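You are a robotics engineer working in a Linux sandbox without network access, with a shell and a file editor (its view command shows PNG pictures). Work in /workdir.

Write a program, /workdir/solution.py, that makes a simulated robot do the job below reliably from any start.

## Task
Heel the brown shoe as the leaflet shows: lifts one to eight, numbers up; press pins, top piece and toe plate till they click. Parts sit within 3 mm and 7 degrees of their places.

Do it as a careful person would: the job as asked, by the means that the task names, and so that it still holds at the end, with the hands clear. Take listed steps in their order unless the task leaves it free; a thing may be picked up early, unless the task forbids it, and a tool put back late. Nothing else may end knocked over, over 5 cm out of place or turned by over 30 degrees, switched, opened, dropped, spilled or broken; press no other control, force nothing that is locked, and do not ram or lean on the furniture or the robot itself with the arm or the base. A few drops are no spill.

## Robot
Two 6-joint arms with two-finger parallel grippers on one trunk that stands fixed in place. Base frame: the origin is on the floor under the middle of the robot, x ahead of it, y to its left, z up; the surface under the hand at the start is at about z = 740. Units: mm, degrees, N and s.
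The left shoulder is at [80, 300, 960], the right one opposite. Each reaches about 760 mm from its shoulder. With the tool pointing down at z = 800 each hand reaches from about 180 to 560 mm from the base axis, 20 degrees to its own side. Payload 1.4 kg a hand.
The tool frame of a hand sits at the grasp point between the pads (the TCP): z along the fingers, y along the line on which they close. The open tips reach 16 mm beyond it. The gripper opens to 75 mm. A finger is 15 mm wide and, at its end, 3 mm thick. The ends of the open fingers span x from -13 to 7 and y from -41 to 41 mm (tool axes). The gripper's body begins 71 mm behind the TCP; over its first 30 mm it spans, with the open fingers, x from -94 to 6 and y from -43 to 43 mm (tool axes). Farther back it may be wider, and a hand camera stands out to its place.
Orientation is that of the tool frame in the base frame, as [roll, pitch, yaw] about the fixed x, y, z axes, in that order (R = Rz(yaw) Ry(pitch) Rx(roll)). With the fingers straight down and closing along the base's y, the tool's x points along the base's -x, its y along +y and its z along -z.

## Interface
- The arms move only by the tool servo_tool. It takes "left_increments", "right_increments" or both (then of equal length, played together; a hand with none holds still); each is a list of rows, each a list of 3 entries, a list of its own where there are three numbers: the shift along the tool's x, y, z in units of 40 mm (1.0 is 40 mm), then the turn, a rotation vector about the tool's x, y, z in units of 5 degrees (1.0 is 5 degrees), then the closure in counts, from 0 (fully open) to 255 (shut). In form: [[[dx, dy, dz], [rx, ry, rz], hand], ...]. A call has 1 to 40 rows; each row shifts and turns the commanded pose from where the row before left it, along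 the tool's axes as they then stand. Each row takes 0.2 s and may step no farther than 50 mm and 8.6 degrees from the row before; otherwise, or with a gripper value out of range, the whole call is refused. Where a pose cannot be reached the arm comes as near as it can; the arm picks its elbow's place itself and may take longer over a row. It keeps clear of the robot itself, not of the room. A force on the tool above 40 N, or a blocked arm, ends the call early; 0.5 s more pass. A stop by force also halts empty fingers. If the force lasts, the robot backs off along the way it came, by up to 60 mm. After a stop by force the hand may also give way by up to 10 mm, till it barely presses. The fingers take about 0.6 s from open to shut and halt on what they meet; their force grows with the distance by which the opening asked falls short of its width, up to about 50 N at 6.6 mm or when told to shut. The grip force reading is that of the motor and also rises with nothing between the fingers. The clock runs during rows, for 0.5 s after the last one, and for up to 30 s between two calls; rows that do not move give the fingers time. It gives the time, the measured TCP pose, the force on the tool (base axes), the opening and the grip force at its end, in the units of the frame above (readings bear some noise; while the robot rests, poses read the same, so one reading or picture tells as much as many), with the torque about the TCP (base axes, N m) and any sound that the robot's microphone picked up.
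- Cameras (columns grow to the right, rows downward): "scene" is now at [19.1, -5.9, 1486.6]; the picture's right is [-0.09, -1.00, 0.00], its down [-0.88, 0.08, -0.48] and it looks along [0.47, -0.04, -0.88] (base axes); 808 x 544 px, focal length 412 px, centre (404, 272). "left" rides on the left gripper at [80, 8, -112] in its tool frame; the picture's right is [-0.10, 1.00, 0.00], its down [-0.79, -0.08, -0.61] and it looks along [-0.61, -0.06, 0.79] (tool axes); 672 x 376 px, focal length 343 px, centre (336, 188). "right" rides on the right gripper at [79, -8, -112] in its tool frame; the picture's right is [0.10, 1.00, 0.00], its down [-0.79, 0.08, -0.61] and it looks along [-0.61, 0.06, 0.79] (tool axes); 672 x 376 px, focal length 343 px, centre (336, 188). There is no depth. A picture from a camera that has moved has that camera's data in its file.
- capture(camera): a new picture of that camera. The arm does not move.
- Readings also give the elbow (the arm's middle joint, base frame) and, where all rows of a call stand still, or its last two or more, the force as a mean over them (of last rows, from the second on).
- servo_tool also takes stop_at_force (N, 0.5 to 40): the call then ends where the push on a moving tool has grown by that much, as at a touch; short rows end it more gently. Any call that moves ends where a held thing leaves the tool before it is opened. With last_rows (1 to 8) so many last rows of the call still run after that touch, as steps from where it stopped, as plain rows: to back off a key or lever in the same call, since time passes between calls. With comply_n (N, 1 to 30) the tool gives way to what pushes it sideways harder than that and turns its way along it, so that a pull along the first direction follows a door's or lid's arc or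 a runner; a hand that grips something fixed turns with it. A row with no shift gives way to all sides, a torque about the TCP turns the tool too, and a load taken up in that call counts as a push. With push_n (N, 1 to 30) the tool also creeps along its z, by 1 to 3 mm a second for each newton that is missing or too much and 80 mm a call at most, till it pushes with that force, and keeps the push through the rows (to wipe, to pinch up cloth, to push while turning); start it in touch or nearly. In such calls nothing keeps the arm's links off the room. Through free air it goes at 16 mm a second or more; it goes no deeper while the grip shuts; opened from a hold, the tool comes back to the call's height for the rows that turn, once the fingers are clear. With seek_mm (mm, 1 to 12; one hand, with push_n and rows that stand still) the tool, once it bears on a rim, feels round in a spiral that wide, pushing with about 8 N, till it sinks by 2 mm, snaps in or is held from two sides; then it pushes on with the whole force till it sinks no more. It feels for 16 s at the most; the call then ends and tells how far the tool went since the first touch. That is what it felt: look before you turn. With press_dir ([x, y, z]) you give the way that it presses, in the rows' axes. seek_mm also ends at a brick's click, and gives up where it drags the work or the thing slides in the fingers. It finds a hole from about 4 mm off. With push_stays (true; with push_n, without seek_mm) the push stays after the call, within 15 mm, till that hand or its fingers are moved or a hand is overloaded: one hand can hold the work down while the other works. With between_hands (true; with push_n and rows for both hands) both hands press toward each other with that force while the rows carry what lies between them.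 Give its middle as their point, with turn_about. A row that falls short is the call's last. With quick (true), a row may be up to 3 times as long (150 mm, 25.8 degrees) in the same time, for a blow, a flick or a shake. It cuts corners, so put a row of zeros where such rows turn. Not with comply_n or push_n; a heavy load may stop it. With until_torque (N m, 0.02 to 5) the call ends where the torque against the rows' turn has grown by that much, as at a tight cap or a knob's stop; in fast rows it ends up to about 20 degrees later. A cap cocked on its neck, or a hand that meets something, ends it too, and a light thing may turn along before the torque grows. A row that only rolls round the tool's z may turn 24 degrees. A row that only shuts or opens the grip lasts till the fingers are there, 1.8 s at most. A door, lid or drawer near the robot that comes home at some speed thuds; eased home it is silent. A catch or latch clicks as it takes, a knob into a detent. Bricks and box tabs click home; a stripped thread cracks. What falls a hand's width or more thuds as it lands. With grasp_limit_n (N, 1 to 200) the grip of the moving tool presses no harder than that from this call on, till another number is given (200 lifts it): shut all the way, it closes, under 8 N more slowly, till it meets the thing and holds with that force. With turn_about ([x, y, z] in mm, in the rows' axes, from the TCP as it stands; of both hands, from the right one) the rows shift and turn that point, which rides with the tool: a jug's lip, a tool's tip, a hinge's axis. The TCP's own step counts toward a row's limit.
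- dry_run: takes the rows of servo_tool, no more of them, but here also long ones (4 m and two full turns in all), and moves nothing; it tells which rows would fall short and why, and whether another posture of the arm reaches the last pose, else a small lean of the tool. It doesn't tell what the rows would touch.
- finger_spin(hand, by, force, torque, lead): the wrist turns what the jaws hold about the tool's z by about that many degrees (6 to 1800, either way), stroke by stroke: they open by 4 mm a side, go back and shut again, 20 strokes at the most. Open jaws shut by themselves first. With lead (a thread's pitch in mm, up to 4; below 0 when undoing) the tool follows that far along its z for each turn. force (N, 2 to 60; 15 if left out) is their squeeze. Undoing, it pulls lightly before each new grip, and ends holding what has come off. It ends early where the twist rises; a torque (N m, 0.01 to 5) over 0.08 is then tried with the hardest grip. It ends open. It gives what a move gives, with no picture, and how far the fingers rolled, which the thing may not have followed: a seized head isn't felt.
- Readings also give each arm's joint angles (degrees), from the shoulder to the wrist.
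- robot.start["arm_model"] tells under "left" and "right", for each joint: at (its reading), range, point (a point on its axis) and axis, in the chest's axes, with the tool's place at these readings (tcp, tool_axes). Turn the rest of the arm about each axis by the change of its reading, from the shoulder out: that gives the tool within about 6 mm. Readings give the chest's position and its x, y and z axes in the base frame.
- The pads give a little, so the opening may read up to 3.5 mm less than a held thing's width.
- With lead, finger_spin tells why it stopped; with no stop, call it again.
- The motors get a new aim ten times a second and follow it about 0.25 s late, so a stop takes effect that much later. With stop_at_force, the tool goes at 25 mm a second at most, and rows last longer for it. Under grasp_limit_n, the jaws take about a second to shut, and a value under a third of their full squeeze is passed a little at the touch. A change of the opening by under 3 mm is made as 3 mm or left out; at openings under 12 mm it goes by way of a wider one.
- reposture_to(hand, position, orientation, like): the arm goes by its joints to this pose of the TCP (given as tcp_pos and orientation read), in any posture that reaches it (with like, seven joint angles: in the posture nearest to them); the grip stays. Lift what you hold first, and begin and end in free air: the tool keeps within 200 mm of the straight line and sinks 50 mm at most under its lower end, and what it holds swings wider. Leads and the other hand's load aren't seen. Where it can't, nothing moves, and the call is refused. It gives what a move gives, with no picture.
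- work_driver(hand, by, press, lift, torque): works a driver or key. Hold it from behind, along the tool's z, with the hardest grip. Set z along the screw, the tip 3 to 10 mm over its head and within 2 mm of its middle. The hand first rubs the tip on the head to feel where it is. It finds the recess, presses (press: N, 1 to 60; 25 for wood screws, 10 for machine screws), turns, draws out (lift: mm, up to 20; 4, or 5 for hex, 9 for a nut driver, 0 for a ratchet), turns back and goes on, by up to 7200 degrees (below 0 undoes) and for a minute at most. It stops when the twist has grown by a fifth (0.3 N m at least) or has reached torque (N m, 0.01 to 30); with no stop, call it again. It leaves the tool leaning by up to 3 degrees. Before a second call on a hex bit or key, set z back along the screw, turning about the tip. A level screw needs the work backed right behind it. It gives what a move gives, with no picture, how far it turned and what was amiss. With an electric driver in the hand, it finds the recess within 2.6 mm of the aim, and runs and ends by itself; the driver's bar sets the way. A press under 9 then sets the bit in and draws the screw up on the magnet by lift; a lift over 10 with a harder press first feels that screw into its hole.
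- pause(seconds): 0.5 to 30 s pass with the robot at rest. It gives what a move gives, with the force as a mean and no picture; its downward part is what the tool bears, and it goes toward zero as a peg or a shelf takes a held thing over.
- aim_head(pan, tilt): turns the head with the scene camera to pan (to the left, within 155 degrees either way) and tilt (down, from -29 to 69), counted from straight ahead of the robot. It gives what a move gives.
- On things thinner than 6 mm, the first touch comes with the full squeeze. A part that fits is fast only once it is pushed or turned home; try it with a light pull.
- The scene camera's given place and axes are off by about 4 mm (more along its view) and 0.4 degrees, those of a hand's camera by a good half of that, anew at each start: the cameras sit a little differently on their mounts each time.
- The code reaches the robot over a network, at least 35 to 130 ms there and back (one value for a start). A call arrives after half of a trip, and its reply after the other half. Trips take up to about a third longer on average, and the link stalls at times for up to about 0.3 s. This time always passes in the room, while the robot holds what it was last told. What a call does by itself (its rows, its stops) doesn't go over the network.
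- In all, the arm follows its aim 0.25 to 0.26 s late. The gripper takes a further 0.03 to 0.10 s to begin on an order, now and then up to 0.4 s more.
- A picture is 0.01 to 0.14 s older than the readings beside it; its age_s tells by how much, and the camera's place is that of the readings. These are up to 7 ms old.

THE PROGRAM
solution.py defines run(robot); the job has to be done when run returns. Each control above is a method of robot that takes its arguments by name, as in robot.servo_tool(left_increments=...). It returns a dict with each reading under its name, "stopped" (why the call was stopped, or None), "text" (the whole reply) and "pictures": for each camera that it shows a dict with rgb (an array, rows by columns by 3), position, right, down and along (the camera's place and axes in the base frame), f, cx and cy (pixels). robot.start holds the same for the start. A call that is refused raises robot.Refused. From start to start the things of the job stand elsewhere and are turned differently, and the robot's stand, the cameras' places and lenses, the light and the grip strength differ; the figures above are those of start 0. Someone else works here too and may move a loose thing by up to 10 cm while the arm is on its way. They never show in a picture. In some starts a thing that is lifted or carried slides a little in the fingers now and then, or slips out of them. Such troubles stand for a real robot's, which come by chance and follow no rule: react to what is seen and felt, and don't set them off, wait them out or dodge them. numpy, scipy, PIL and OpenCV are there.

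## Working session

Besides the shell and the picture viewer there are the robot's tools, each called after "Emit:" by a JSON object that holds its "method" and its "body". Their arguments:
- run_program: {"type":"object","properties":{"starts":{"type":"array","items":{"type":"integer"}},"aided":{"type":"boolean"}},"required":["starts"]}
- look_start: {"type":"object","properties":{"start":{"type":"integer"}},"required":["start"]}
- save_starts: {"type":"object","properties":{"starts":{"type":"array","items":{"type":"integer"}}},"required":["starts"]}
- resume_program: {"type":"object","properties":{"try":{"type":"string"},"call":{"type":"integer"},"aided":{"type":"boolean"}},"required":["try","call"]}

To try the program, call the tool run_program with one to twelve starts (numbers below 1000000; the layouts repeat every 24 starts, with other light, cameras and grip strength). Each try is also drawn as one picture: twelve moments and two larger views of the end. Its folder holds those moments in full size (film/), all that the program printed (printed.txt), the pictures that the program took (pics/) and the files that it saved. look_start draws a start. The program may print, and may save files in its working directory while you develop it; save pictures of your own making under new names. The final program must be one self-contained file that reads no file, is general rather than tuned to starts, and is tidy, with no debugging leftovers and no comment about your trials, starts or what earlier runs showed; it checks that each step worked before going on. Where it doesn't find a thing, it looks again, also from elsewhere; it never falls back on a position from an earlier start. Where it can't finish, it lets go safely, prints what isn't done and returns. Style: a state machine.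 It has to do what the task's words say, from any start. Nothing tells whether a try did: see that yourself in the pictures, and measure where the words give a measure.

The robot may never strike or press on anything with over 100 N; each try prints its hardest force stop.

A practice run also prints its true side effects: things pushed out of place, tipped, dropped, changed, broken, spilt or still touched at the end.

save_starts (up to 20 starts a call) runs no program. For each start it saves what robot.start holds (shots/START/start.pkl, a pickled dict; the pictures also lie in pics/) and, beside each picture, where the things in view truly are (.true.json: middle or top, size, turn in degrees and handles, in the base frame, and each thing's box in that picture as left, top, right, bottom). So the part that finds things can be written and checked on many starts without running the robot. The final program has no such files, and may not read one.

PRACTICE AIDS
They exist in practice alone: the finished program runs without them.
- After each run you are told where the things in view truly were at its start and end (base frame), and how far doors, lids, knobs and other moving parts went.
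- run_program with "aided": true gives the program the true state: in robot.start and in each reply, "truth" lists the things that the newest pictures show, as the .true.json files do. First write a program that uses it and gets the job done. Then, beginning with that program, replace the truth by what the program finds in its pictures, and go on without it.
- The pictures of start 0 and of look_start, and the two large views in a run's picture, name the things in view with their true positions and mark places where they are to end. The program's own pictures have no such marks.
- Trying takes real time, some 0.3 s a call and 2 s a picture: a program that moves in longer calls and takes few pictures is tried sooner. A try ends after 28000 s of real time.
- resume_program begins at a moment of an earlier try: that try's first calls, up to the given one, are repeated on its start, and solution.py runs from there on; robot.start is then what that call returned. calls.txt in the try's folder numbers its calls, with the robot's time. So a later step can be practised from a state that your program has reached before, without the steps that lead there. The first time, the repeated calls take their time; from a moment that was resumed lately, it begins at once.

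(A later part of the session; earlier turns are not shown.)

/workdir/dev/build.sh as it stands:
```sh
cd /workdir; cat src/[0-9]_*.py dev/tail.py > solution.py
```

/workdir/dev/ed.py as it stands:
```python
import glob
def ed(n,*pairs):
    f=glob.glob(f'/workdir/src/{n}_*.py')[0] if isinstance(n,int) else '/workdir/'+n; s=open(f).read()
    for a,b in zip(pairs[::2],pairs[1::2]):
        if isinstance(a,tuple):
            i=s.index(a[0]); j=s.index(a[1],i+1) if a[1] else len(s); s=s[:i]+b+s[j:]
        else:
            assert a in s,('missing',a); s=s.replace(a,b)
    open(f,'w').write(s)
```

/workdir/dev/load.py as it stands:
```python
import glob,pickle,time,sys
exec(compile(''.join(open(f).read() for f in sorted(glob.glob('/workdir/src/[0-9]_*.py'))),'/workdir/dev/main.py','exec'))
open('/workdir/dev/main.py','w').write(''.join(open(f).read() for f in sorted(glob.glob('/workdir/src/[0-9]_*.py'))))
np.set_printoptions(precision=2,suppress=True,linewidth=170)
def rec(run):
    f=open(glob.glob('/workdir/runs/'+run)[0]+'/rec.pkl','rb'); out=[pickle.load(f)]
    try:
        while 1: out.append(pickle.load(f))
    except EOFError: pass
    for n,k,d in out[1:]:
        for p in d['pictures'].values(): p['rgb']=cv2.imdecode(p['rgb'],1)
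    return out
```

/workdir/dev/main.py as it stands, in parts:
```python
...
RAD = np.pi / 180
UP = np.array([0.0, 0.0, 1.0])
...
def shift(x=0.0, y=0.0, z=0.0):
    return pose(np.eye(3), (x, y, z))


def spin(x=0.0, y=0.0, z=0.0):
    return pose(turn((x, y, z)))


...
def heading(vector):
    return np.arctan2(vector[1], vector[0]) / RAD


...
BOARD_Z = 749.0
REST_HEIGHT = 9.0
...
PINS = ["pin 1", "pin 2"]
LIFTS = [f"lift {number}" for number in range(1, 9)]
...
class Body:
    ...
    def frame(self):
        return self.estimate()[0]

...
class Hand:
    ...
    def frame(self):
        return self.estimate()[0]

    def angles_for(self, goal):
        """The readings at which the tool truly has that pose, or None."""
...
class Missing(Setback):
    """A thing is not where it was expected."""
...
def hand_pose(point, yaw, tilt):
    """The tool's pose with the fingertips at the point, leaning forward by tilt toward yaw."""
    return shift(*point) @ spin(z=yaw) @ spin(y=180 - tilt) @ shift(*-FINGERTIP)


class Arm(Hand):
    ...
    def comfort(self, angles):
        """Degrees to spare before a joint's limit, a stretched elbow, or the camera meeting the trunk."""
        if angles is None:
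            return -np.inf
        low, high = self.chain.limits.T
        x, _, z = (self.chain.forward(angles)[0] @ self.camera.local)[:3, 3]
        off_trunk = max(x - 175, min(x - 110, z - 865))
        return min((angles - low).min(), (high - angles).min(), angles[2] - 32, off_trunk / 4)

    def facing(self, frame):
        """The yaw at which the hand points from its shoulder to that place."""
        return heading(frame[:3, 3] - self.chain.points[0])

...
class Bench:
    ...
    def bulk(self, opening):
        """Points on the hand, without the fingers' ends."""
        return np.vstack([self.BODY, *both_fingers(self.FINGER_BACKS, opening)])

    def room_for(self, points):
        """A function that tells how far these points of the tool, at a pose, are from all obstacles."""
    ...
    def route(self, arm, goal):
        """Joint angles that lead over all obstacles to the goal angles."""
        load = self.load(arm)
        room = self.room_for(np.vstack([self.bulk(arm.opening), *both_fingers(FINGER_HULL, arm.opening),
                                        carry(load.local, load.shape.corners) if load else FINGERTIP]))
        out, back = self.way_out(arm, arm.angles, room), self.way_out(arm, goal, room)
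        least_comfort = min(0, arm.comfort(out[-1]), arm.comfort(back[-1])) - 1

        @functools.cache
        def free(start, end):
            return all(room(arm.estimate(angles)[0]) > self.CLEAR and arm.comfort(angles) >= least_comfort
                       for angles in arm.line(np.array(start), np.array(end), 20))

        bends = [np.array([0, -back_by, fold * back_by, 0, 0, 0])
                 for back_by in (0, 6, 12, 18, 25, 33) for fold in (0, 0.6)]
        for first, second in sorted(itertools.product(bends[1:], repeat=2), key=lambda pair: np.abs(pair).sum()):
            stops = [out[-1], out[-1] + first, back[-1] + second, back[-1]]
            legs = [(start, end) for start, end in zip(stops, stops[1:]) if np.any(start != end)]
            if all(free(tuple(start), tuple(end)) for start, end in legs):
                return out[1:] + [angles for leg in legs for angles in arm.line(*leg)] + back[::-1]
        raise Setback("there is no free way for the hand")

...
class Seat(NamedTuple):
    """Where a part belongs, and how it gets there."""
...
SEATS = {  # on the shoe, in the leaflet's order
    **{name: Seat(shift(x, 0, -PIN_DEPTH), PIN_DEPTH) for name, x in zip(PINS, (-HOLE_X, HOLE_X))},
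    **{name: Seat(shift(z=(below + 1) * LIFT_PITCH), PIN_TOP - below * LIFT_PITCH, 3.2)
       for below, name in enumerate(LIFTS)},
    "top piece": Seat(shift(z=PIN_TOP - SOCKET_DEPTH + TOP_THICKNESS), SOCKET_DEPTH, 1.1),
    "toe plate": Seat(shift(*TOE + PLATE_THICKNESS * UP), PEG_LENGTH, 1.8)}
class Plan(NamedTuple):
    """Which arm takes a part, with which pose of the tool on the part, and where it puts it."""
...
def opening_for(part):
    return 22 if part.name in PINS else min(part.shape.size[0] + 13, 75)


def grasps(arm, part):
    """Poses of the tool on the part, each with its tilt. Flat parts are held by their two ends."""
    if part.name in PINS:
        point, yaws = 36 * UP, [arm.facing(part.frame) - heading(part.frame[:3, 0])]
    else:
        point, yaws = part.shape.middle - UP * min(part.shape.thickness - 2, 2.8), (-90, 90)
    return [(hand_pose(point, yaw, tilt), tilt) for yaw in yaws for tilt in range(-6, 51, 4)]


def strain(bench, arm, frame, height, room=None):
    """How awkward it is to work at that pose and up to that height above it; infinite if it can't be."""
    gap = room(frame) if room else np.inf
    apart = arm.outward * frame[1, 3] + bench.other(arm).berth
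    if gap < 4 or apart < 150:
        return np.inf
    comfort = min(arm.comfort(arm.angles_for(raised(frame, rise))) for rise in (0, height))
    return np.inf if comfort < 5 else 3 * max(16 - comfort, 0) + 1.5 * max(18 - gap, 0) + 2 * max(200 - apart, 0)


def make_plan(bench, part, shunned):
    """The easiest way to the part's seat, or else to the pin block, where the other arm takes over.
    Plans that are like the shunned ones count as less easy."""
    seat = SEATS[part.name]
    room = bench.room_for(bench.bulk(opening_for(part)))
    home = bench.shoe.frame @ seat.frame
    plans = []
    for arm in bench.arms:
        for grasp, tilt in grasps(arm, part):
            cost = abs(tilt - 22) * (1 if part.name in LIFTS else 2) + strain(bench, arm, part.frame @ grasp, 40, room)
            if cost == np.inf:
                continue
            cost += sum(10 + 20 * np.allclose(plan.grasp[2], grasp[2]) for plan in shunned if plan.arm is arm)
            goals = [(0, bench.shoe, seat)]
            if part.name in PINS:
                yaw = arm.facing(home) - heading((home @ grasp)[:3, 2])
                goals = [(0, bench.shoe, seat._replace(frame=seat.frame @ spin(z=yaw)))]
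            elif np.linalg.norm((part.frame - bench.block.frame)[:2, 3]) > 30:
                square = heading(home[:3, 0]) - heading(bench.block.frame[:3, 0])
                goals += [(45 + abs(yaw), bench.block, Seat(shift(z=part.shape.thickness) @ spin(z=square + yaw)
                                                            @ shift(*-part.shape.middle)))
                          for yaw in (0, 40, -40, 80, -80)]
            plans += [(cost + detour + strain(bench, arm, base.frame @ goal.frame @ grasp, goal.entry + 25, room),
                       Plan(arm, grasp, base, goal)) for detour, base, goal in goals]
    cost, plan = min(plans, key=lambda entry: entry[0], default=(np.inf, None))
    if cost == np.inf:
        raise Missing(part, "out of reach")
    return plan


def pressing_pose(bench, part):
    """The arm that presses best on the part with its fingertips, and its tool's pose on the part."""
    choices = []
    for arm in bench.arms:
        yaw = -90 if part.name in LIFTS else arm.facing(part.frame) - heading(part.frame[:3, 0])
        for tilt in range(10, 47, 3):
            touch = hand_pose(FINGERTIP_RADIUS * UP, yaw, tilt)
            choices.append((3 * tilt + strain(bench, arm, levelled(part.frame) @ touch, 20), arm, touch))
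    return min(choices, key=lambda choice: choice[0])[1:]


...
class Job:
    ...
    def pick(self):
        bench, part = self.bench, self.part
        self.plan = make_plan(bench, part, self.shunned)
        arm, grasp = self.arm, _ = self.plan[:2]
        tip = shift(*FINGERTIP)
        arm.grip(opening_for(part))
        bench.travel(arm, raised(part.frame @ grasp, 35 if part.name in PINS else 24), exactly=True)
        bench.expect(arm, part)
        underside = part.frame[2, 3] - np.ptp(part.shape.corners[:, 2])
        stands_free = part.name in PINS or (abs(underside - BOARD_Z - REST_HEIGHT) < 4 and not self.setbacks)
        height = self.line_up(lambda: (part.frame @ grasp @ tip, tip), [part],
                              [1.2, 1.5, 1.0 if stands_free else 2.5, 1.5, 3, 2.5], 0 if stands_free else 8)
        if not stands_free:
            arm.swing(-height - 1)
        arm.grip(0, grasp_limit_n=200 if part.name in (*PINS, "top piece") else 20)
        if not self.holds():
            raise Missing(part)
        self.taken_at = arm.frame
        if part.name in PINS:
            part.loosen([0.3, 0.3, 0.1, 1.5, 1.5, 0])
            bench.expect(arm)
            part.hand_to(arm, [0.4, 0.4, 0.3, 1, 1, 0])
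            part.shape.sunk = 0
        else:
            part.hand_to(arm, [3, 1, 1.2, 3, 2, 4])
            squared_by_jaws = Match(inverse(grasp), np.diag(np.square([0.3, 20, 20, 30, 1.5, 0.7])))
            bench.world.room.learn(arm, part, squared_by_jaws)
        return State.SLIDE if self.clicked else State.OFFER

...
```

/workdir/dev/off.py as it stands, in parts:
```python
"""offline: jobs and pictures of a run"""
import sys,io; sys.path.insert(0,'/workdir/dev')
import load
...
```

```bash
cd /workdir/dev; cat > /tmp/e.py <<'EOF'
import sys; sys.path.insert(0,'/workdir/dev')
from ed import ed
ed(5,'''        off_trunk = max(x - 175, min(x - 110, z - 865))
        return min((angles - low).min(), (high - angles).min(), angles[2] - 32, off_trunk / 4)''',
'''        off_trunk = max(x - 190, min(x - 135, z - 870))
        return min((angles - low).min(), (high - angles).min(), angles[2] - 32, 5 + off_trunk / 2)''')
ed(6,'least_comfort = min(0, arm','least_comfort = min(7, arm')
ed(7,('def grasps','def strain'),'''def grasps(arm, part, frame):
    """Poses of the tool on the part, each with its tilt. Flat parts are held by their two ends."""
    ahead = arm.facing(frame) - heading(frame[:3, 0])
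    if part.name in PINS:
        point, yaws = 36 * UP, [ahead]
    else:
        point = part.shape.middle - UP * min(part.shape.thickness - 1.7, 2.8)
        yaws = [yaw for yaw in (-90, 90) if np.cos((yaw - ahead) * RAD) > -0.6]
    return [(hand_pose(point, yaw, tilt), tilt) for yaw in yaws for tilt in range(-5, 50, 3)]


''',('def make_plan','def pressing_pose'),'''def easiest(bench, part, start, goals, shunned=()):
    """The cost and plan of the easiest way from start to one of the goals (added cost, base, seat).
    Plans that are like the shunned ones count as less easy."""
    room = bench.room_for(bench.bulk(opening_for(part)))
    plans = []
    for arm in bench.arms:
        for grasp, tilt in grasps(arm, part, start):
            cost = abs(tilt - 22) * (1 if part.name in LIFTS else 2) + strain(bench, arm, start @ grasp, 40, room)
            cost += sum(10 + 20 * np.allclose(plan.grasp[2], grasp[2]) for plan in shunned if plan.arm is arm)
            for added, base, seat in goals if cost < np.inf else ():
                if part.name in PINS:
                    home = base.frame @ seat.frame
                    seat = seat._replace(frame=seat.frame @ spin(z=arm.facing(home) - heading((home @ grasp)[:3, 2])))
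                added += strain(bench, arm, base.frame @ seat.frame @ grasp, seat.entry + 22, room)
                plans.append((cost + added, Plan(arm, grasp, base, seat)))
    return min(plans, key=lambda entry: entry[0], default=(np.inf, None))


def make_plan(bench, part, shunned):
    """The way to the part's seat, or else to the pin block, from where a new grip takes it on."""
    home = (0, bench.shoe, SEATS[part.name])
    cost, plan = easiest(bench, part, part.frame, [home], shunned)
    detour = 200 if part.name == "toe plate" else 45
    if cost > detour and part.name not in PINS and np.linalg.norm((part.frame - bench.block.frame)[:2, 3]) > 30:
        square = heading(bench.shoe.frame[:3, 0]) - heading(bench.block.frame[:3, 0])
        rests = {yaw: Seat(shift(z=part.shape.thickness) @ spin(z=square + yaw) @ shift(*-part.shape.middle))
                 for yaw in (0, 40, -40, 80, -80)}
        goals = [(detour + 2 * abs(yaw) + easiest(bench, part, bench.block.frame @ rest.frame, [home])[0],
                  bench.block, rest) for yaw, rest in rests.items()]
        cost, plan = easiest(bench, part, part.frame, [home, *goals], shunned)
    if cost == np.inf:
        raise Missing(part, "out of reach")
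    return plan


''','''        stands_free = part.name in PINS or (abs(underside - BOARD_Z - REST_HEIGHT) < 4 and not self.setbacks)
''','''        stands_free = part.name in PINS or (abs(underside - BOARD_Z - REST_HEIGHT) < 4 and not self.setbacks
                                            and arm.comfort(arm.angles_for(part.frame @ grasp)) > 12)
''')
EOF
python /tmp/e.py; sed -i 's/^for B in \[\(.*\)\]:/for B in [\1][:2 if len(sys.argv)>4 else 99][len(sys.argv)>4:]:/' mc.py; python mc.py 2 50 0 x > /tmp/a.txt & python mc.py 1 5; wait; cat /tmp/a.txt
```

```text
(455, -45) handovers 0.0 tilt 22..34 [] 10s
(405, 55) handovers 1.0 tilt 7..43 [] 37s
(505, 55) handovers 4.0 tilt 22..31 [] 50s
(505, 5) handovers 4.0 tilt 22..34 [] 47s
(505, -45) handovers 0.0 tilt 22..43 [] 21s
(455, 55) handovers 4.0 tilt 22..28 [] 42s
(455, -95) handovers 0.0 tilt 16..37 [] 7s
(455, 105) handovers 4.0 tilt 19..28 [] 46s
(455, 5) handovers 0.2 tilt 19..43 [] 15s
(505, -95) handovers 0.8 tilt 22..43 [] 41s
(405, 55) handovers 1.3 tilt 4..43 [] 358s
```

```bash
cd /workdir/dev; sh build.sh; python mock.py 1 & python mock.py 3; wait; grep -h "XX\|Trace" /tmp/mock1/log.txt /tmp/mock3/log.txt | cut -c1-170
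```

```text
mock 3 done 12 calls 224 pics 111 sim 435 real 43
mock 1 done 12 calls 201 pics 104 sim 388 real 44
```

Emit:
{"method": "run_program", "body": {"starts": [24,25,27,28,32,34,36,29,31,33,38,42], "aided": true}}

```text
start 24: the program ran to its end; ended at 513 s after 335 calls; force stops 0; side effects: none; picture: runs/024_start24/film.png
truly, at the start (base frame, mm): number one heel lift middle [540.0, 305.0, 760.0], turned -90.0 degrees; number two heel lift middle [425.0, -281.0, 760.0], turned -90.0 degrees; number three heel lift middle [425.0, 197.0, 760.0], turned -90.0 degrees; number four heel lift middle [540.0, -389.0, 760.0], turned -90.0 degrees; number five heel lift middle [540.0, 195.0, 760.0], turned -90.0 degrees; number six heel lift middle [425.0, 298.0, 760.0], turned -90.0 degrees; number seven heel lift middle [425.0, -393.0, 760.0], turned -90.0 degrees; number eight heel lift middle [540.0, -289.0, 760.0], turned -90.0 degrees; heel pin middle [345.0, -110.0, 775.0], turned -90.0 degrees; toe plate middle [344.0, -197.0, 757.0], turned -90.0 degrees; brown lasted shoe middle [500.0, -75.0, 828.0], turned -90.0 degrees; heel building board middle [455.0, -45.0, 752.0], turned -90.0 degrees; blue sock middle [706.0, -469.0, 743.0], its own corners (two of the hem, then the upper outer ends) [[647.0, -611.0, 745.0], [777.0, -479.0, 744.0], [722.0, -305.0, 745.0], [664.0, -327.0, 748.0]], the middle of its top edge [693.0, -489.0, 743.0], 100% lying open; right-foot cork footbed middle [555.0, 292.0, 514.0], turned 90.0 degrees; red flannel middle [719.0, 506.0, 758.0], its own corners [[663.0, 558.0, 741.0], [694.0, 451.0, 741.0], [825.0, 431.0, 741.0], [774.0, 617.0, 741.0]], 35% lying open; yellow duster middle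 [783.0, 309.0, 756.0], its own corners [[884.0, 357.0, 741.0], [858.0, 244.0, 741.0], [793.0, 209.0, 771.0], [671.0, 314.0, 741.0]], 36% lying open
truly, at the end (base frame, mm): number one heel lift middle [500.0, 28.0, 874.0], turned -90.0 degrees; number two heel lift middle [500.0, 27.0, 879.0], turned -90.0 degrees; number three heel lift middle [500.0, 26.0, 883.0], turned -91.0 degrees; number four heel lift middle [500.0, 25.0, 887.0], turned -91.0 degrees; number five heel lift middle [500.0, 23.0, 892.0], turned -91.0 degrees; number six heel lift middle [500.0, 22.0, 896.0], turned -90.0 degrees; number seven heel lift middle [500.0, 21.0, 901.0], turned -91.0 degrees; number eight heel lift middle [500.0, 20.0, 905.0], turned -91.0 degrees; rubber top piece middle [500.0, 18.0, 913.0], turned -91.0 degrees; toe plate middle [503.0, -201.0, 908.0], turned -89.0 degrees; brown lasted shoe middle [500.0, -75.0, 828.0], turned -90.0 degrees; heel building board middle [455.0, -45.0, 752.0], turned -90.0 degrees

start 25: the program ran to its end; ended at 877 s after 537 calls; force stops 0; side effects: none; picture: runs/024_start25/film.png
truly, at the start (base frame, mm): number one heel lift middle [490.0, 405.0, 760.0], turned -90.0 degrees; number two heel lift middle [375.0, -181.0, 760.0], turned -90.0 degrees; number three heel lift middle [375.0, 297.0, 760.0], turned -90.0 degrees; number four heel lift middle [490.0, -289.0, 760.0], turned -90.0 degrees; number five heel lift middle [490.0, 295.0, 760.0], turned -90.0 degrees; number six heel lift middle [375.0, 398.0, 760.0], turned -90.0 degrees; number seven heel lift middle [375.0, -293.0, 760.0], turned -90.0 degrees; number eight heel lift middle [490.0, -189.0, 760.0], turned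 -90.0 degrees; rubber top piece middle [295.0, 130.0, 762.0], turned -90.0 degrees; toe plate middle [294.0, -97.0, 757.0], turned -90.0 degrees; brown lasted shoe middle [450.0, 25.0, 828.0], turned -90.0 degrees; heel building board middle [405.0, 55.0, 752.0], turned -90.0 degrees; blue sock middle [656.0, -369.0, 743.0], its own corners (two of the hem, then the upper outer ends) [[597.0, -511.0, 745.0], [727.0, -379.0, 744.0], [672.0, -205.0, 745.0], [614.0, -227.0, 748.0]], the middle of its top edge [643.0, -389.0, 743.0], 100% lying open; yellow duster middle [733.0, 409.0, 756.0], its own corners [[834.0, 457.0, 741.0], [808.0, 344.0, 741.0], [743.0, 309.0, 771.0], [621.0, 414.0, 741.0]], 36% lying open; right-foot sandal sole middle [505.0, 260.0, 524.0], turned 90.0 degrees; blue sock middle [761.0, -369.0, 743.0], its own corners (two of the hem, then the upper outer ends) [[702.0, -512.0, 744.0], [832.0, -379.0, 744.0], [777.0, -205.0, 745.0], [719.0, -227.0, 748.0]], the middle of its top edge [748.0, -389.0, 743.0], 100% lying open
truly, at the end (base frame, mm): number one heel lift middle [450.0, 128.0, 874.0], turned -91.0 degrees; number two heel lift middle [450.0, 126.0, 879.0], turned -90.0 degrees; number three heel lift middle [450.0, 125.0, 883.0], turned -91.0 degrees; number four heel lift middle [450.0, 124.0, 887.0], turned -90.0 degrees; number five heel lift middle [450.0, 122.0, 892.0], turned -90.0 degrees; number six heel lift middle [450.0, 121.0, 896.0], turned -90.0 degrees; number seven heel lift middle [450.0, 120.0, 901.0], turned -90.0 degrees; number eight heel lift middle [450.0, 119.0, 905.0], turned -90.0 degrees; rubber top piece middle [450.0, 118.0, 913.0], turned -91.0 degrees; toe plate middle [453.0, -101.0, 908.0],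 turned -90.0 degrees; brown lasted shoe middle [450.0, 25.0, 828.0], turned -90.0 degrees; heel building board middle [405.0, 55.0, 752.0], turned -90.0 degrees; blue sock middle [656.0, -369.0, 743.0], its own corners (two of the hem, then the upper outer ends) [[597.0, -511.0, 745.0], [727.0, -379.0, 744.0], [672.0, -205.0, 745.0], [614.0, -227.0, 748.0]], the middle of its top edge [643.0, -389.0, 743.0], 100% lying open

start 27: the program ran to its end; ended at 656 s after 418 calls; force stops 0; side effects: none; picture: runs/024_start27/film.png
truly, at the start (base frame, mm): number one heel lift middle [590.0, 355.0, 760.0], turned -90.0 degrees; number two heel lift middle [475.0, -231.0, 760.0], turned -90.0 degrees; number three heel lift middle [475.0, 247.0, 760.0], turned -90.0 degrees; number four heel lift middle [590.0, -339.0, 760.0], turned -90.0 degrees; number five heel lift middle [590.0, 245.0, 760.0], turned -90.0 degrees; number six heel lift middle [475.0, 348.0, 760.0], turned -90.0 degrees; number seven heel lift middle [475.0, -343.0, 760.0], turned -90.0 degrees; number eight heel lift middle [590.0, -239.0, 760.0], turned -90.0 degrees; rubber top piece middle [395.0, 80.0, 762.0], turned -90.0 degrees; toe plate middle [394.0, -147.0, 757.0], turned -90.0 degrees; brown lasted shoe middle [550.0, -25.0, 828.0], turned -90.0 degrees; heel building board middle [505.0, 5.0, 752.0], turned -90.0 degrees; blue sock middle [756.0, -419.0, 743.0], its own corners (two of the hem, then the upper outer ends) [[697.0, -561.0, 745.0], [827.0, -429.0, 744.0], [772.0, -255.0, 745.0], [714.0, -277.0, 748.0]], the middle of its top edge [743.0, -439.0, 743.0], 100% lying open; right-foot cork footbed middle [605.0, 342.0, 514.0], turned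 90.0 degrees; right-foot sandal sole middle [605.0, 210.0, 524.0], turned 90.0 degrees
truly, at the end (base frame, mm): number one heel lift middle [550.0, 78.0, 874.0], turned -90.0 degrees; number two heel lift middle [550.0, 77.0, 879.0], turned -90.0 degrees; number three heel lift middle [550.0, 75.0, 883.0], turned -90.0 degrees; number four heel lift middle [550.0, 74.0, 887.0], turned -90.0 degrees; number five heel lift middle [550.0, 72.0, 892.0], turned -90.0 degrees; number six heel lift middle [550.0, 71.0, 896.0], turned -90.0 degrees; number seven heel lift middle [549.0, 70.0, 901.0], turned -89.0 degrees; number eight heel lift middle [549.0, 69.0, 905.0], turned -90.0 degrees; rubber top piece middle [550.0, 68.0, 913.0], turned -90.0 degrees; toe plate middle [553.0, -151.0, 908.0], turned -90.0 degrees; brown lasted shoe middle [550.0, -25.0, 828.0], turned -90.0 degrees; yellow right-foot shoe last middle [140.0, -698.0, 1074.0], turned 99.0 degrees; heel building board middle [505.0, 5.0, 752.0], turned -90.0 degrees

start 28: the program ran to its end; ended at 650 s after 425 calls; force stops 0; side effects: none; picture: runs/024_start28/film.png
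truly, at the start (base frame, mm): number one heel lift middle [590.0, 305.0, 760.0], turned -90.0 degrees; number two heel lift middle [475.0, -281.0, 760.0], turned -90.0 degrees; number three heel lift middle [475.0, 197.0, 760.0], turned -90.0 degrees; number four heel lift middle [590.0, -389.0, 760.0], turned -90.0 degrees; number five heel lift middle [590.0, 195.0, 760.0], turned -90.0 degrees; number six heel lift middle [475.0, 298.0, 760.0], turned -90.0 degrees; number seven heel lift middle [475.0, -393.0, 760.0], turned -90.0 degrees; number eight heel lift middle [590.0, -289.0, 760.0], turned -90.0 degrees; heel pin middle [395.0, -65.0, 775.0], turned -90.0 degrees; heel pin middle [395.0, -110.0, 775.0], turned -90.0 degrees; rubber top piece middle [395.0, 30.0, 762.0], turned -90.0 degrees; toe plate middle [394.0, -197.0, 757.0], turned -90.0 degrees; brown lasted shoe middle [550.0, -75.0, 828.0], turned -90.0 degrees; heel building board middle [505.0, -45.0, 752.0], turned -90.0 degrees; blue sock middle [756.0, -469.0, 743.0], its own corners (two of the hem, then the upper outer ends) [[697.0, -611.0, 745.0], [827.0, -479.0, 744.0], [772.0, -305.0, 745.0], [714.0, -327.0, 748.0]], the middle of its top edge [743.0, -489.0, 743.0], 100% lying open; right-foot cork footbed middle [605.0, 292.0, 514.0], turned 90.0 degrees
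truly, at the end (base frame, mm): number one heel lift middle [550.0, 28.0, 874.0], turned -90.0 degrees; number two heel lift middle [550.0, 26.0, 879.0], turned -90.0 degrees; number three heel lift middle [550.0, 25.0, 883.0], turned -89.0 degrees; number four heel lift middle [550.0, 24.0, 887.0], turned -89.0 degrees; number five heel lift middle [550.0, 22.0, 892.0], turned -90.0 degrees; number six heel lift middle [550.0, 21.0, 896.0], turned -90.0 degrees; number seven heel lift middle [549.0, 21.0, 901.0], turned -90.0 degrees; number eight heel lift middle [549.0, 18.0, 905.0], turned -90.0 degrees; rubber top piece middle [550.0, 18.0, 913.0], turned -90.0 degrees; toe plate middle [399.0, -199.0, 758.0], turned -89.0 degrees; brown lasted shoe middle [550.0, -75.0, 828.0], turned -90.0 degrees; heel building board middle [505.0, -45.0, 752.0], turned -90.0 degrees; yellow right-foot shoe last middle [140.0, -748.0, 1074.0], turned 99.0 degrees
Stopped: the toe plate is not where it was expected. Not done: toe plate.

start 32: the program ran to its end; ended at 864 s after 578 calls; force stops 0; side effects: none; picture: runs/024_start32/film.png
truly, at the start (base frame, mm): number one heel lift middle [490.0, 405.0, 760.0], turned -90.0 degrees; number two heel lift middle [375.0, -181.0, 760.0], turned -90.0 degrees; number three heel lift middle [375.0, 297.0, 760.0], turned -90.0 degrees; number four heel lift middle [490.0, -289.0, 760.0], turned -90.0 degrees; number five heel lift middle [490.0, 295.0, 760.0], turned -90.0 degrees; number six heel lift middle [375.0, 398.0, 760.0], turned -90.0 degrees; number seven heel lift middle [375.0, -293.0, 760.0], turned -90.0 degrees; number eight heel lift middle [490.0, -189.0, 760.0], turned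 -90.0 degrees; toe plate middle [294.0, -97.0, 757.0], turned -90.0 degrees; brown lasted shoe middle [450.0, 25.0, 828.0], turned -90.0 degrees; heel building board middle [405.0, 55.0, 752.0], turned -90.0 degrees; blue sock middle [656.0, -369.0, 743.0], its own corners (two of the hem, then the upper outer ends) [[597.0, -511.0, 745.0], [727.0, -379.0, 744.0], [672.0, -205.0, 745.0], [614.0, -227.0, 748.0]], the middle of its top edge [643.0, -389.0, 743.0], 100% lying open; yellow duster middle [733.0, 409.0, 756.0], its own corners [[834.0, 457.0, 741.0], [808.0, 344.0, 741.0], [743.0, 309.0, 771.0], [621.0, 414.0, 741.0]], 36% lying open; blue sock middle [761.0, -369.0, 743.0], its own corners (two of the hem, then the upper outer ends) [[702.0, -512.0, 744.0], [832.0, -379.0, 744.0], [777.0, -205.0, 745.0], [719.0, -227.0, 748.0]], the middle of its top edge [748.0, -389.0, 743.0], 100% lying open; heel leaflet middle [720.0, 34.0, 873.0], turned -92.0 degrees; red flannel middle [669.0, 606.0, 758.0], its own corners [[613.0, 658.0, 741.0], [644.0, 551.0, 741.0], [775.0, 531.0, 741.0], [724.0, 717.0, 741.0]], 35% lying open
truly, at the end (base frame, mm): number one heel lift middle [451.0, 128.0, 874.0], turned -90.0 degrees; number two heel lift middle [451.0, 127.0, 879.0], turned -90.0 degrees; number three heel lift middle [451.0, 125.0, 883.0], turned -90.0 degrees; number four heel lift middle [451.0, 124.0, 887.0], turned -90.0 degrees; number five heel lift middle [451.0, 122.0, 892.0], turned -90.0 degrees; number six heel lift middle [451.0, 121.0, 896.0], turned -90.0 degrees; number seven heel lift middle [451.0, 119.0, 901.0], turned -90.0 degrees; number eight heel lift middle [451.0, 118.0, 905.0], turned -90.0 degrees; rubber top piece middle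 [450.0, 118.0, 913.0], turned -90.0 degrees; toe plate middle [301.0, -95.0, 760.0], turned -90.0 degrees; brown lasted shoe middle [450.0, 25.0, 828.0], turned -90.0 degrees; heel building board middle [405.0, 55.0, 752.0], turned -90.0 degrees; blue sock middle [656.0, -369.0, 743.0], its own corners (two of the hem, then the upper outer ends) [[597.0, -511.0, 745.0], [727.0, -379.0, 744.0], [672.0, -205.0, 745.0], [614.0, -227.0, 748.0]], the middle of its top edge [643.0, -389.0, 743.0], 100% lying open
Stopped: the toe plate is not where it was expected. Not done: toe plate.

start 34: the program ran to its end; ended at 522 s after 328 calls; force stops 0; side effects: none; picture: runs/024_start34/film.png
truly, at the start (base frame, mm): number one heel lift middle [540.0, 255.0, 760.0], turned -90.0 degrees; number two heel lift middle [425.0, -331.0, 760.0], turned -90.0 degrees; number three heel lift middle [425.0, 147.0, 760.0], turned -90.0 degrees; number four heel lift middle [540.0, -439.0, 760.0], turned -90.0 degrees; number five heel lift middle [540.0, 145.0, 760.0], turned -90.0 degrees; number six heel lift middle [425.0, 248.0, 760.0], turned -90.0 degrees; number seven heel lift middle [425.0, -443.0, 760.0], turned -90.0 degrees; number eight heel lift middle [540.0, -339.0, 760.0], turned -90.0 degrees; heel pin middle [345.0, -115.0, 775.0], turned -90.0 degrees; heel pin middle [345.0, -160.0, 775.0], turned -90.0 degrees; toe plate middle [344.0, -247.0, 757.0], turned -90.0 degrees; brown lasted shoe middle [500.0, -125.0, 828.0], turned -90.0 degrees; heel building board middle [455.0, -95.0, 752.0], turned -90.0 degrees; red flannel middle [719.0, 456.0, 758.0], its own corners [[663.0, 508.0, 741.0], [694.0, 401.0, 741.0], [825.0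, 381.0, 741.0], [774.0, 567.0, 741.0]], 35% lying open; blue sock middle [706.0, -519.0, 743.0], its own corners (two of the hem, then the upper outer ends) [[647.0, -661.0, 745.0], [777.0, -529.0, 744.0], [722.0, -355.0, 745.0], [664.0, -377.0, 748.0]], the middle of its top edge [693.0, -539.0, 743.0], 100% lying open; right-foot cork footbed middle [555.0, 242.0, 514.0], turned 90.0 degrees
truly, at the end (base frame, mm): number one heel lift middle [500.0, -22.0, 874.0], turned -90.0 degrees; number two heel lift middle [500.0, -23.0, 879.0], turned -90.0 degrees; number three heel lift middle [500.0, -25.0, 883.0], turned -90.0 degrees; number four heel lift middle [500.0, -26.0, 887.0], turned -90.0 degrees; number five heel lift middle [499.0, -27.0, 892.0], turned -90.0 degrees; number six heel lift middle [499.0, -28.0, 896.0], turned -90.0 degrees; number seven heel lift middle [499.0, -29.0, 901.0], turned -90.0 degrees; number eight heel lift middle [499.0, -31.0, 905.0], turned -90.0 degrees; heel pin middle [500.0, -45.0, 887.0], turned -93.0 degrees; heel pin middle [500.0, -23.0, 887.0], turned -81.0 degrees; rubber top piece middle [500.0, -32.0, 913.0], turned -89.0 degrees; toe plate middle [503.0, -251.0, 908.0], turned -90.0 degrees; brown lasted shoe middle [500.0, -125.0, 828.0], turned -90.0 degrees; heel building board middle [455.0, -95.0, 752.0], turned -90.0 degrees

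start 36: the program ran to its end; ended at 270 s after 169 calls; force stops 0; side effects: none; picture: runs/024_start36/film.png
truly, at the start (base frame, mm): number one heel lift middle [540.0, 355.0, 760.0], turned -90.0 degrees; number two heel lift middle [425.0, -231.0, 760.0], turned -90.0 degrees; number three heel lift middle [425.0, 247.0, 760.0], turned -90.0 degrees; number four heel lift middle [540.0, -339.0, 760.0], turned -90.0 degrees; number five heel lift middle [540.0, 245.0, 760.0], turned -90.0 degrees; number six heel lift middle [425.0, 348.0, 760.0], turned -90.0 degrees; number seven heel lift middle [425.0, -343.0, 760.0], turned -90.0 degrees; number eight heel lift middle [540.0, -239.0, 760.0], turned -90.0 degrees; rubber top piece middle [345.0, 80.0, 762.0], turned -90.0 degrees; toe plate middle [344.0, -147.0, 757.0], turned -90.0 degrees; brown lasted shoe middle [500.0, -25.0, 828.0], turned -90.0 degrees; heel building board middle [455.0, 5.0, 752.0], turned -90.0 degrees; blue sock middle [706.0, -419.0, 743.0], its own corners (two of the hem, then the upper outer ends) [[647.0, -561.0, 745.0], [777.0, -429.0, 744.0], [722.0, -255.0, 745.0], [664.0, -277.0, 748.0]], the middle of its top edge [693.0, -439.0, 743.0], 100% lying open; right-foot cork footbed middle [555.0, 342.0, 514.0], turned 90.0 degrees; right-foot sandal sole middle [555.0, 210.0, 524.0], turned 90.0 degrees; yellow duster middle [783.0, 359.0, 756.0], its own corners [[884.0, 407.0, 741.0], [858.0, 294.0, 741.0], [793.0, 259.0, 771.0], [671.0, 364.0, 741.0]], 36% lying open
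truly, at the end (base frame, mm): number one heel lift middle [500.0, 78.0, 874.0], turned -90.0 degrees; number two heel lift middle [346.0, -32.0, 767.0], turned -89.0 degrees; number three heel lift middle [425.0, 247.0, 760.0], turned -90.0 degrees; number four heel lift middle [540.0, -339.0, 760.0], turned -90.0 degrees; number five heel lift middle [540.0, 245.0, 760.0], turned -90.0 degrees; number six heel lift middle [425.0, 348.0, 760.0], turned -90.0 degrees; number seven heel lift middle [425.0, -343.0, 760.0], turned -90.0 degrees; number eight heel lift middle [540.0, -239.0, 760.0], turned -90.0 degrees; heel pin middle [500.0, 77.0, 886.0], turned -66.0 degrees; heel pin middle [500.0, 55.0, 886.0], turned -68.0 degrees; rubber top piece middle [345.0, 80.0, 762.0], turned -90.0 degrees; toe plate middle [344.0, -147.0, 757.0], turned -90.0 degrees; brown lasted shoe middle [500.0, -25.0, 828.0], turned -90.0 degrees; heel building board middle [455.0, 5.0, 752.0], turned -90.0 degrees; yellow right-foot shoe last middle [90.0, -698.0, 1074.0], turned 99.0 degrees
Stopped: the lift 2 is nowhere to be seen. Not done: lift 2, lift 3, lift 4, lift 5, lift 6, lift 7, lift 8, top piece, toe plate.

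start 29: the program ran to its end; ended at 713 s after 445 calls; force stops 0; side effects: none; picture: runs/024_start29/film.png
truly, at the start (base frame, mm): number one heel lift middle [590.0, 355.0, 760.0], turned -90.0 degrees; number two heel lift middle [475.0, -231.0, 760.0], turned -90.0 degrees; number three heel lift middle [475.0, 247.0, 760.0], turned -90.0 degrees; number four heel lift middle [590.0, -339.0, 760.0], turned -90.0 degrees; number five heel lift middle [590.0, 245.0, 760.0], turned -90.0 degrees; number six heel lift middle [475.0, 348.0, 760.0], turned -90.0 degrees; number seven heel lift middle [475.0, -343.0, 760.0], turned -90.0 degrees; number eight heel lift middle [590.0, -239.0, 760.0], turned -90.0 degrees; heel pin middle [395.0, -60.0, 775.0], turned -90.0 degrees; rubber top piece middle [395.0, 80.0, 762.0], turned -90.0 degrees; toe plate middle [394.0, -147.0, 757.0], turned -90.0 degrees; green box left lid wing middle [532.0, 258.0, 621.0], turned to 0.0 degrees (shut 90.0, open 0.0); brown lasted shoe middle [550.0, -25.0, 828.0], turned -90.0 degrees; heel building board middle [505.0, 5.0, 752.0], turned -90.0 degrees; green box lid middle [650.0, 255.0, 621.0], turned to 0.0 degrees (shut 90.0, open 0.0); blue sock middle [756.0, -419.0, 743.0], its own corners (two of the hem, then the upper outer ends) [[697.0, -561.0, 745.0], [827.0, -429.0, 744.0], [772.0, -255.0, 745.0], [714.0, -277.0, 748.0]], the middle of its top edge [743.0, -439.0, 743.0], 100% lying open
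truly, at the end (base frame, mm): number one heel lift middle [551.0, 78.0, 874.0], turned -90.0 degrees; number two heel lift middle [551.0, 76.0, 879.0], turned -90.0 degrees; number three heel lift middle [551.0, 75.0, 883.0], turned -90.0 degrees; number four heel lift middle [551.0, 74.0, 887.0], turned -90.0 degrees; number five heel lift middle [551.0, 72.0, 892.0], turned -90.0 degrees; number six heel lift middle [551.0, 71.0, 896.0], turned -90.0 degrees; number seven heel lift middle [551.0, 69.0, 901.0], turned -90.0 degrees; number eight heel lift middle [551.0, 68.0, 905.0], turned -90.0 degrees; rubber top piece middle [550.0, 68.0, 913.0], turned -89.0 degrees; toe plate middle [553.0, -151.0, 908.0], turned -89.0 degrees; brown lasted shoe middle [550.0, -25.0, 828.0], turned -90.0 degrees; yellow right-foot shoe last middle [140.0, -698.0, 1074.0], turned 99.0 degrees; green box left lid wing middle [532.0, 258.0, 621.0], turned to 0.0 degrees (shut 90.0, open 0.0); heel building board middle [505.0, 5.0, 752.0], turned -90.0 degrees
truly, parts that move: green box left lid wing turns from 90 (shut) to 0 (open) degrees: 0 at the start, 0 to 0 on the way, 0 at the end; green box lid turns from 90 (shut) to 0 (open) degrees: 0 at the start, 0 to 0 on the way, 0 at the end

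start 31: the program ran to its end; ended at 652 s after 415 calls; force stops 0; side effects: none; picture: runs/024_start31/film.png
truly, at the start (base frame, mm): number one heel lift middle [590.0, 355.0, 760.0], turned -90.0 degrees; number two heel lift middle [475.0, -231.0, 760.0], turned -90.0 degrees; number three heel lift middle [475.0, 247.0, 760.0], turned -90.0 degrees; number four heel lift middle [590.0, -339.0, 760.0], turned -90.0 degrees; number five heel lift middle [590.0, 245.0, 760.0], turned -90.0 degrees; number six heel lift middle [475.0, 348.0, 760.0], turned -90.0 degrees; number seven heel lift middle [475.0, -343.0, 760.0], turned -90.0 degrees; number eight heel lift middle [590.0, -239.0, 760.0], turned -90.0 degrees; rubber top piece middle [395.0, 80.0, 762.0], turned -90.0 degrees; toe plate middle [394.0, -147.0, 757.0], turned -90.0 degrees; brown lasted shoe middle [550.0, -25.0, 828.0], turned -90.0 degrees; heel building board middle [505.0, 5.0, 752.0], turned -90.0 degrees; blue sock middle [756.0, -419.0, 743.0], its own corners (two of the hem, then the upper outer ends) [[697.0, -561.0, 745.0], [827.0, -429.0, 744.0], [772.0, -255.0, 745.0], [714.0, -277.0, 748.0]], the middle of its top edge [743.0, -439.0, 743.0], 100% lying open; right-foot cork footbed middle [605.0, 342.0, 514.0], turned 90.0 degrees; right-foot sandal sole middle [605.0, 210.0, 524.0], turned 90.0 degrees
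truly, at the end (base frame, mm): number one heel lift middle [550.0, 78.0, 874.0], turned -90.0 degrees; number two heel lift middle [550.0, 76.0, 879.0], turned -90.0 degrees; number three heel lift middle [550.0, 75.0, 883.0], turned -90.0 degrees; number four heel lift middle [550.0, 73.0, 887.0], turned -90.0 degrees; number five heel lift middle [550.0, 72.0, 892.0], turned -91.0 degrees; number six heel lift middle [550.0, 70.0, 896.0], turned -91.0 degrees; number seven heel lift middle [549.0, 69.0, 901.0], turned -90.0 degrees; number eight heel lift middle [549.0, 68.0, 905.0], turned -90.0 degrees; rubber top piece middle [550.0, 68.0, 913.0], turned -90.0 degrees; toe plate middle [553.0, -151.0, 908.0], turned -90.0 degrees; brown lasted shoe middle [550.0, -25.0, 828.0], turned -90.0 degrees; yellow right-foot shoe last middle [140.0, -698.0, 1074.0], turned 99.0 degrees; heel building board middle [505.0, 5.0, 752.0], turned -90.0 degrees

start 33: the program ran to its end; ended at 867 s after 566 calls; force stops 0; side effects: none; picture: runs/024_start33/film.png
truly, at the start (base frame, mm): number one heel lift middle [540.0, 405.0, 760.0], turned -90.0 degrees; number two heel lift middle [425.0, -181.0, 760.0], turned -90.0 degrees; number three heel lift middle [425.0, 297.0, 760.0], turned -90.0 degrees; number four heel lift middle [540.0, -289.0, 760.0], turned -90.0 degrees; number five heel lift middle [540.0, 295.0, 760.0], turned -90.0 degrees; number six heel lift middle [425.0, 398.0, 760.0], turned -90.0 degrees; number seven heel lift middle [425.0, -293.0, 760.0], turned -90.0 degrees; rubber top piece middle [345.0, 130.0, 762.0], turned -90.0 degrees; toe plate middle [344.0, -97.0, 757.0], turned -90.0 degrees;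 heel building board middle [455.0, 55.0, 752.0], turned -90.0 degrees; brown lasted shoe middle [500.0, 25.0, 828.0], turned -90.0 degrees; blue sock middle [706.0, -369.0, 743.0], its own corners (two of the hem, then the upper outer ends) [[647.0, -511.0, 745.0], [777.0, -379.0, 744.0], [722.0, -205.0, 745.0], [664.0, -227.0, 748.0]], the middle of its top edge [693.0, -389.0, 743.0], 100% lying open; right-foot cork footbed middle [555.0, 392.0, 514.0], turned 90.0 degrees; yellow duster middle [783.0, 409.0, 756.0], its own corners [[884.0, 457.0, 741.0], [858.0, 344.0, 741.0], [793.0, 309.0, 771.0], [671.0, 414.0, 741.0]], 36% lying open; box lid middle [260.0, -648.0, 668.0], turned -90.0 degrees; blue sock middle [811.0, -369.0, 743.0], its own corners (two of the hem, then the upper outer ends) [[752.0, -512.0, 744.0], [882.0, -379.0, 744.0], [827.0, -205.0, 745.0], [769.0, -227.0, 748.0]], the middle of its top edge [798.0, -389.0, 743.0], 100% lying open
truly, at the end (base frame, mm): number one heel lift middle [500.0, 128.0, 874.0], turned -90.0 degrees; number two heel lift middle [500.0, 127.0, 879.0], turned -90.0 degrees; number three heel lift middle [500.0, 125.0, 883.0], turned -90.0 degrees; number four heel lift middle [500.0, 124.0, 887.0], turned -90.0 degrees; number five heel lift middle [500.0, 123.0, 892.0], turned -90.0 degrees; number six heel lift middle [500.0, 122.0, 896.0], turned -91.0 degrees; number seven heel lift middle [499.0, 120.0, 901.0], turned -91.0 degrees; number eight heel lift middle [500.0, 119.0, 905.0], turned -93.0 degrees; rubber top piece middle [500.0, 118.0, 913.0], turned -93.0 degrees; toe plate middle [503.0, -101.0, 908.0], turned -90.0 degrees; brown lasted shoe middle [500.0, 25.0, 828.0], turned -90.0 degrees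; heel building board middle [455.0, 55.0, 752.0], turned -90.0 degrees

start 38: the program ran to its end; ended at 674 s after 445 calls; force stops 0; side effects: none; picture: runs/024_start38/film.png
truly, at the start (base frame, mm): number one heel lift middle [540.0, 305.0, 760.0], turned -90.0 degrees; number two heel lift middle [425.0, -281.0, 760.0], turned -90.0 degrees; number three heel lift middle [425.0, 197.0, 760.0], turned -90.0 degrees; number four heel lift middle [540.0, -389.0, 760.0], turned -90.0 degrees; number five heel lift middle [540.0, 195.0, 760.0], turned -90.0 degrees; number six heel lift middle [425.0, 298.0, 760.0], turned -90.0 degrees; number seven heel lift middle [425.0, -393.0, 760.0], turned -90.0 degrees; number eight heel lift middle [540.0, -289.0, 760.0], turned -90.0 degrees; heel pin middle [345.0, -110.0, 775.0], turned -90.0 degrees; rubber top piece middle [345.0, 30.0, 762.0], turned -90.0 degrees; toe plate middle [344.0, -197.0, 757.0], turned -90.0 degrees; brown lasted shoe middle [500.0, -75.0, 828.0], turned -90.0 degrees; heel building board middle [455.0, -45.0, 752.0], turned -90.0 degrees; blue sock middle [706.0, -469.0, 743.0], its own corners (two of the hem, then the upper outer ends) [[647.0, -611.0, 745.0], [777.0, -479.0, 744.0], [722.0, -305.0, 745.0], [664.0, -327.0, 748.0]], the middle of its top edge [693.0, -489.0, 743.0], 100% lying open; red flannel middle [719.0, 506.0, 758.0], its own corners [[663.0, 558.0, 741.0], [694.0, 451.0, 741.0], [825.0, 431.0, 741.0], [774.0, 617.0, 741.0]], 35% lying open; yellow duster middle [783.0, 309.0, 756.0], its own corners [[884.0, 357.0, 741.0], [858.0, 244.0, 741.0], [793.0, 209.0, 771.0], [671.0, 314.0, 741.0]], 36% lying open
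truly, at the end (base frame, mm): number one heel lift middle [501.0, 28.0, 874.0], turned -93.0 degrees; number two heel lift middle [501.0, 27.0, 879.0], turned -91.0 degrees; number three heel lift middle [501.0, 26.0, 883.0], turned -91.0 degrees; number four heel lift middle [501.0, 25.0, 887.0], turned -91.0 degrees; number five heel lift middle [501.0, 23.0, 892.0], turned -91.0 degrees; number six heel lift middle [501.0, 21.0, 896.0], turned -90.0 degrees; number seven heel lift middle [501.0, 21.0, 901.0], turned -90.0 degrees; number eight heel lift middle [501.0, 20.0, 905.0], turned -90.0 degrees; rubber top piece middle [500.0, 18.0, 913.0], turned -91.0 degrees; toe plate middle [349.0, -199.0, 758.0], turned -90.0 degrees; brown lasted shoe middle [500.0, -75.0, 828.0], turned -90.0 degrees; heel building board middle [455.0, -45.0, 752.0], turned -90.0 degrees
Stopped: the toe plate is not where it was expected. Not done: toe plate.

start 42: the program ran to its end; ended at 765 s after 495 calls; force stops 0; side effects: none; picture: runs/024_start42/film.png
truly, at the start (base frame, mm): number one heel lift middle [490.0, 405.0, 760.0], turned -90.0 degrees; number two heel lift middle [375.0, -181.0, 760.0], turned -90.0 degrees; number three heel lift middle [375.0, 297.0, 760.0], turned -90.0 degrees; number four heel lift middle [490.0, -289.0, 760.0], turned -90.0 degrees; number five heel lift middle [490.0, 295.0, 760.0], turned -90.0 degrees; number six heel lift middle [375.0, 398.0, 760.0], turned -90.0 degrees; number seven heel lift middle [375.0, -293.0, 760.0], turned -90.0 degrees; number eight heel lift middle [490.0, -189.0, 760.0], turned -90.0 degrees; rubber top piece middle [295.0, 130.0, 762.0], turned -90.0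 degrees; toe plate middle [294.0, -97.0, 757.0], turned -90.0 degrees; brown lasted shoe middle [450.0, 25.0, 828.0], turned -90.0 degrees; heel building board middle [405.0, 55.0, 752.0], turned -90.0 degrees; blue sock middle [656.0, -369.0, 743.0], its own corners (two of the hem, then the upper outer ends) [[597.0, -511.0, 745.0], [727.0, -379.0, 744.0], [672.0, -205.0, 745.0], [614.0, -227.0, 748.0]], the middle of its top edge [643.0, -389.0, 743.0], 100% lying open; yellow duster middle [733.0, 409.0, 756.0], its own corners [[834.0, 457.0, 741.0], [808.0, 344.0, 741.0], [743.0, 309.0, 771.0], [621.0, 414.0, 741.0]], 36% lying open; blue sock middle [761.0, -369.0, 743.0], its own corners (two of the hem, then the upper outer ends) [[702.0, -512.0, 744.0], [832.0, -379.0, 744.0], [777.0, -205.0, 745.0], [719.0, -227.0, 748.0]], the middle of its top edge [748.0, -389.0, 743.0], 100% lying open; heel leaflet middle [718.0, 59.0, 873.0], turned -92.0 degrees
truly, at the end (base frame, mm): number one heel lift middle [450.0, 127.0, 874.0], turned -89.0 degrees; number two heel lift middle [450.0, 126.0, 879.0], turned -89.0 degrees; number three heel lift middle [450.0, 125.0, 883.0], turned -89.0 degrees; number four heel lift middle [450.0, 123.0, 887.0], turned -89.0 degrees; number five heel lift middle [450.0, 123.0, 892.0], turned -89.0 degrees; number six heel lift middle [451.0, 122.0, 896.0], turned -90.0 degrees; number seven heel lift middle [451.0, 120.0, 901.0], turned -91.0 degrees; number eight heel lift middle [450.0, 119.0, 905.0], turned -90.0 degrees; rubber top piece middle [450.0, 118.0, 913.0], turned -90.0 degrees; toe plate middle [300.0, -95.0, 760.0], turned -90.0 degrees; brown lasted shoe middle [450.0, 25.0, 828.0], turned -90.0 degrees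; heel building board middle [405.0, 55.0, 752.0], turned -90.0 degrees; blue sock middle [656.0, -369.0, 743.0], its own corners (two of the hem, then the upper outer ends) [[597.0, -511.0, 745.0], [727.0, -379.0, 744.0], [672.0, -205.0, 745.0], [614.0, -227.0, 748.0]], the middle of its top edge [643.0, -389.0, 743.0], 100% lying open
Stopped: the toe plate is not where it was expected. Not done: toe plate.
```

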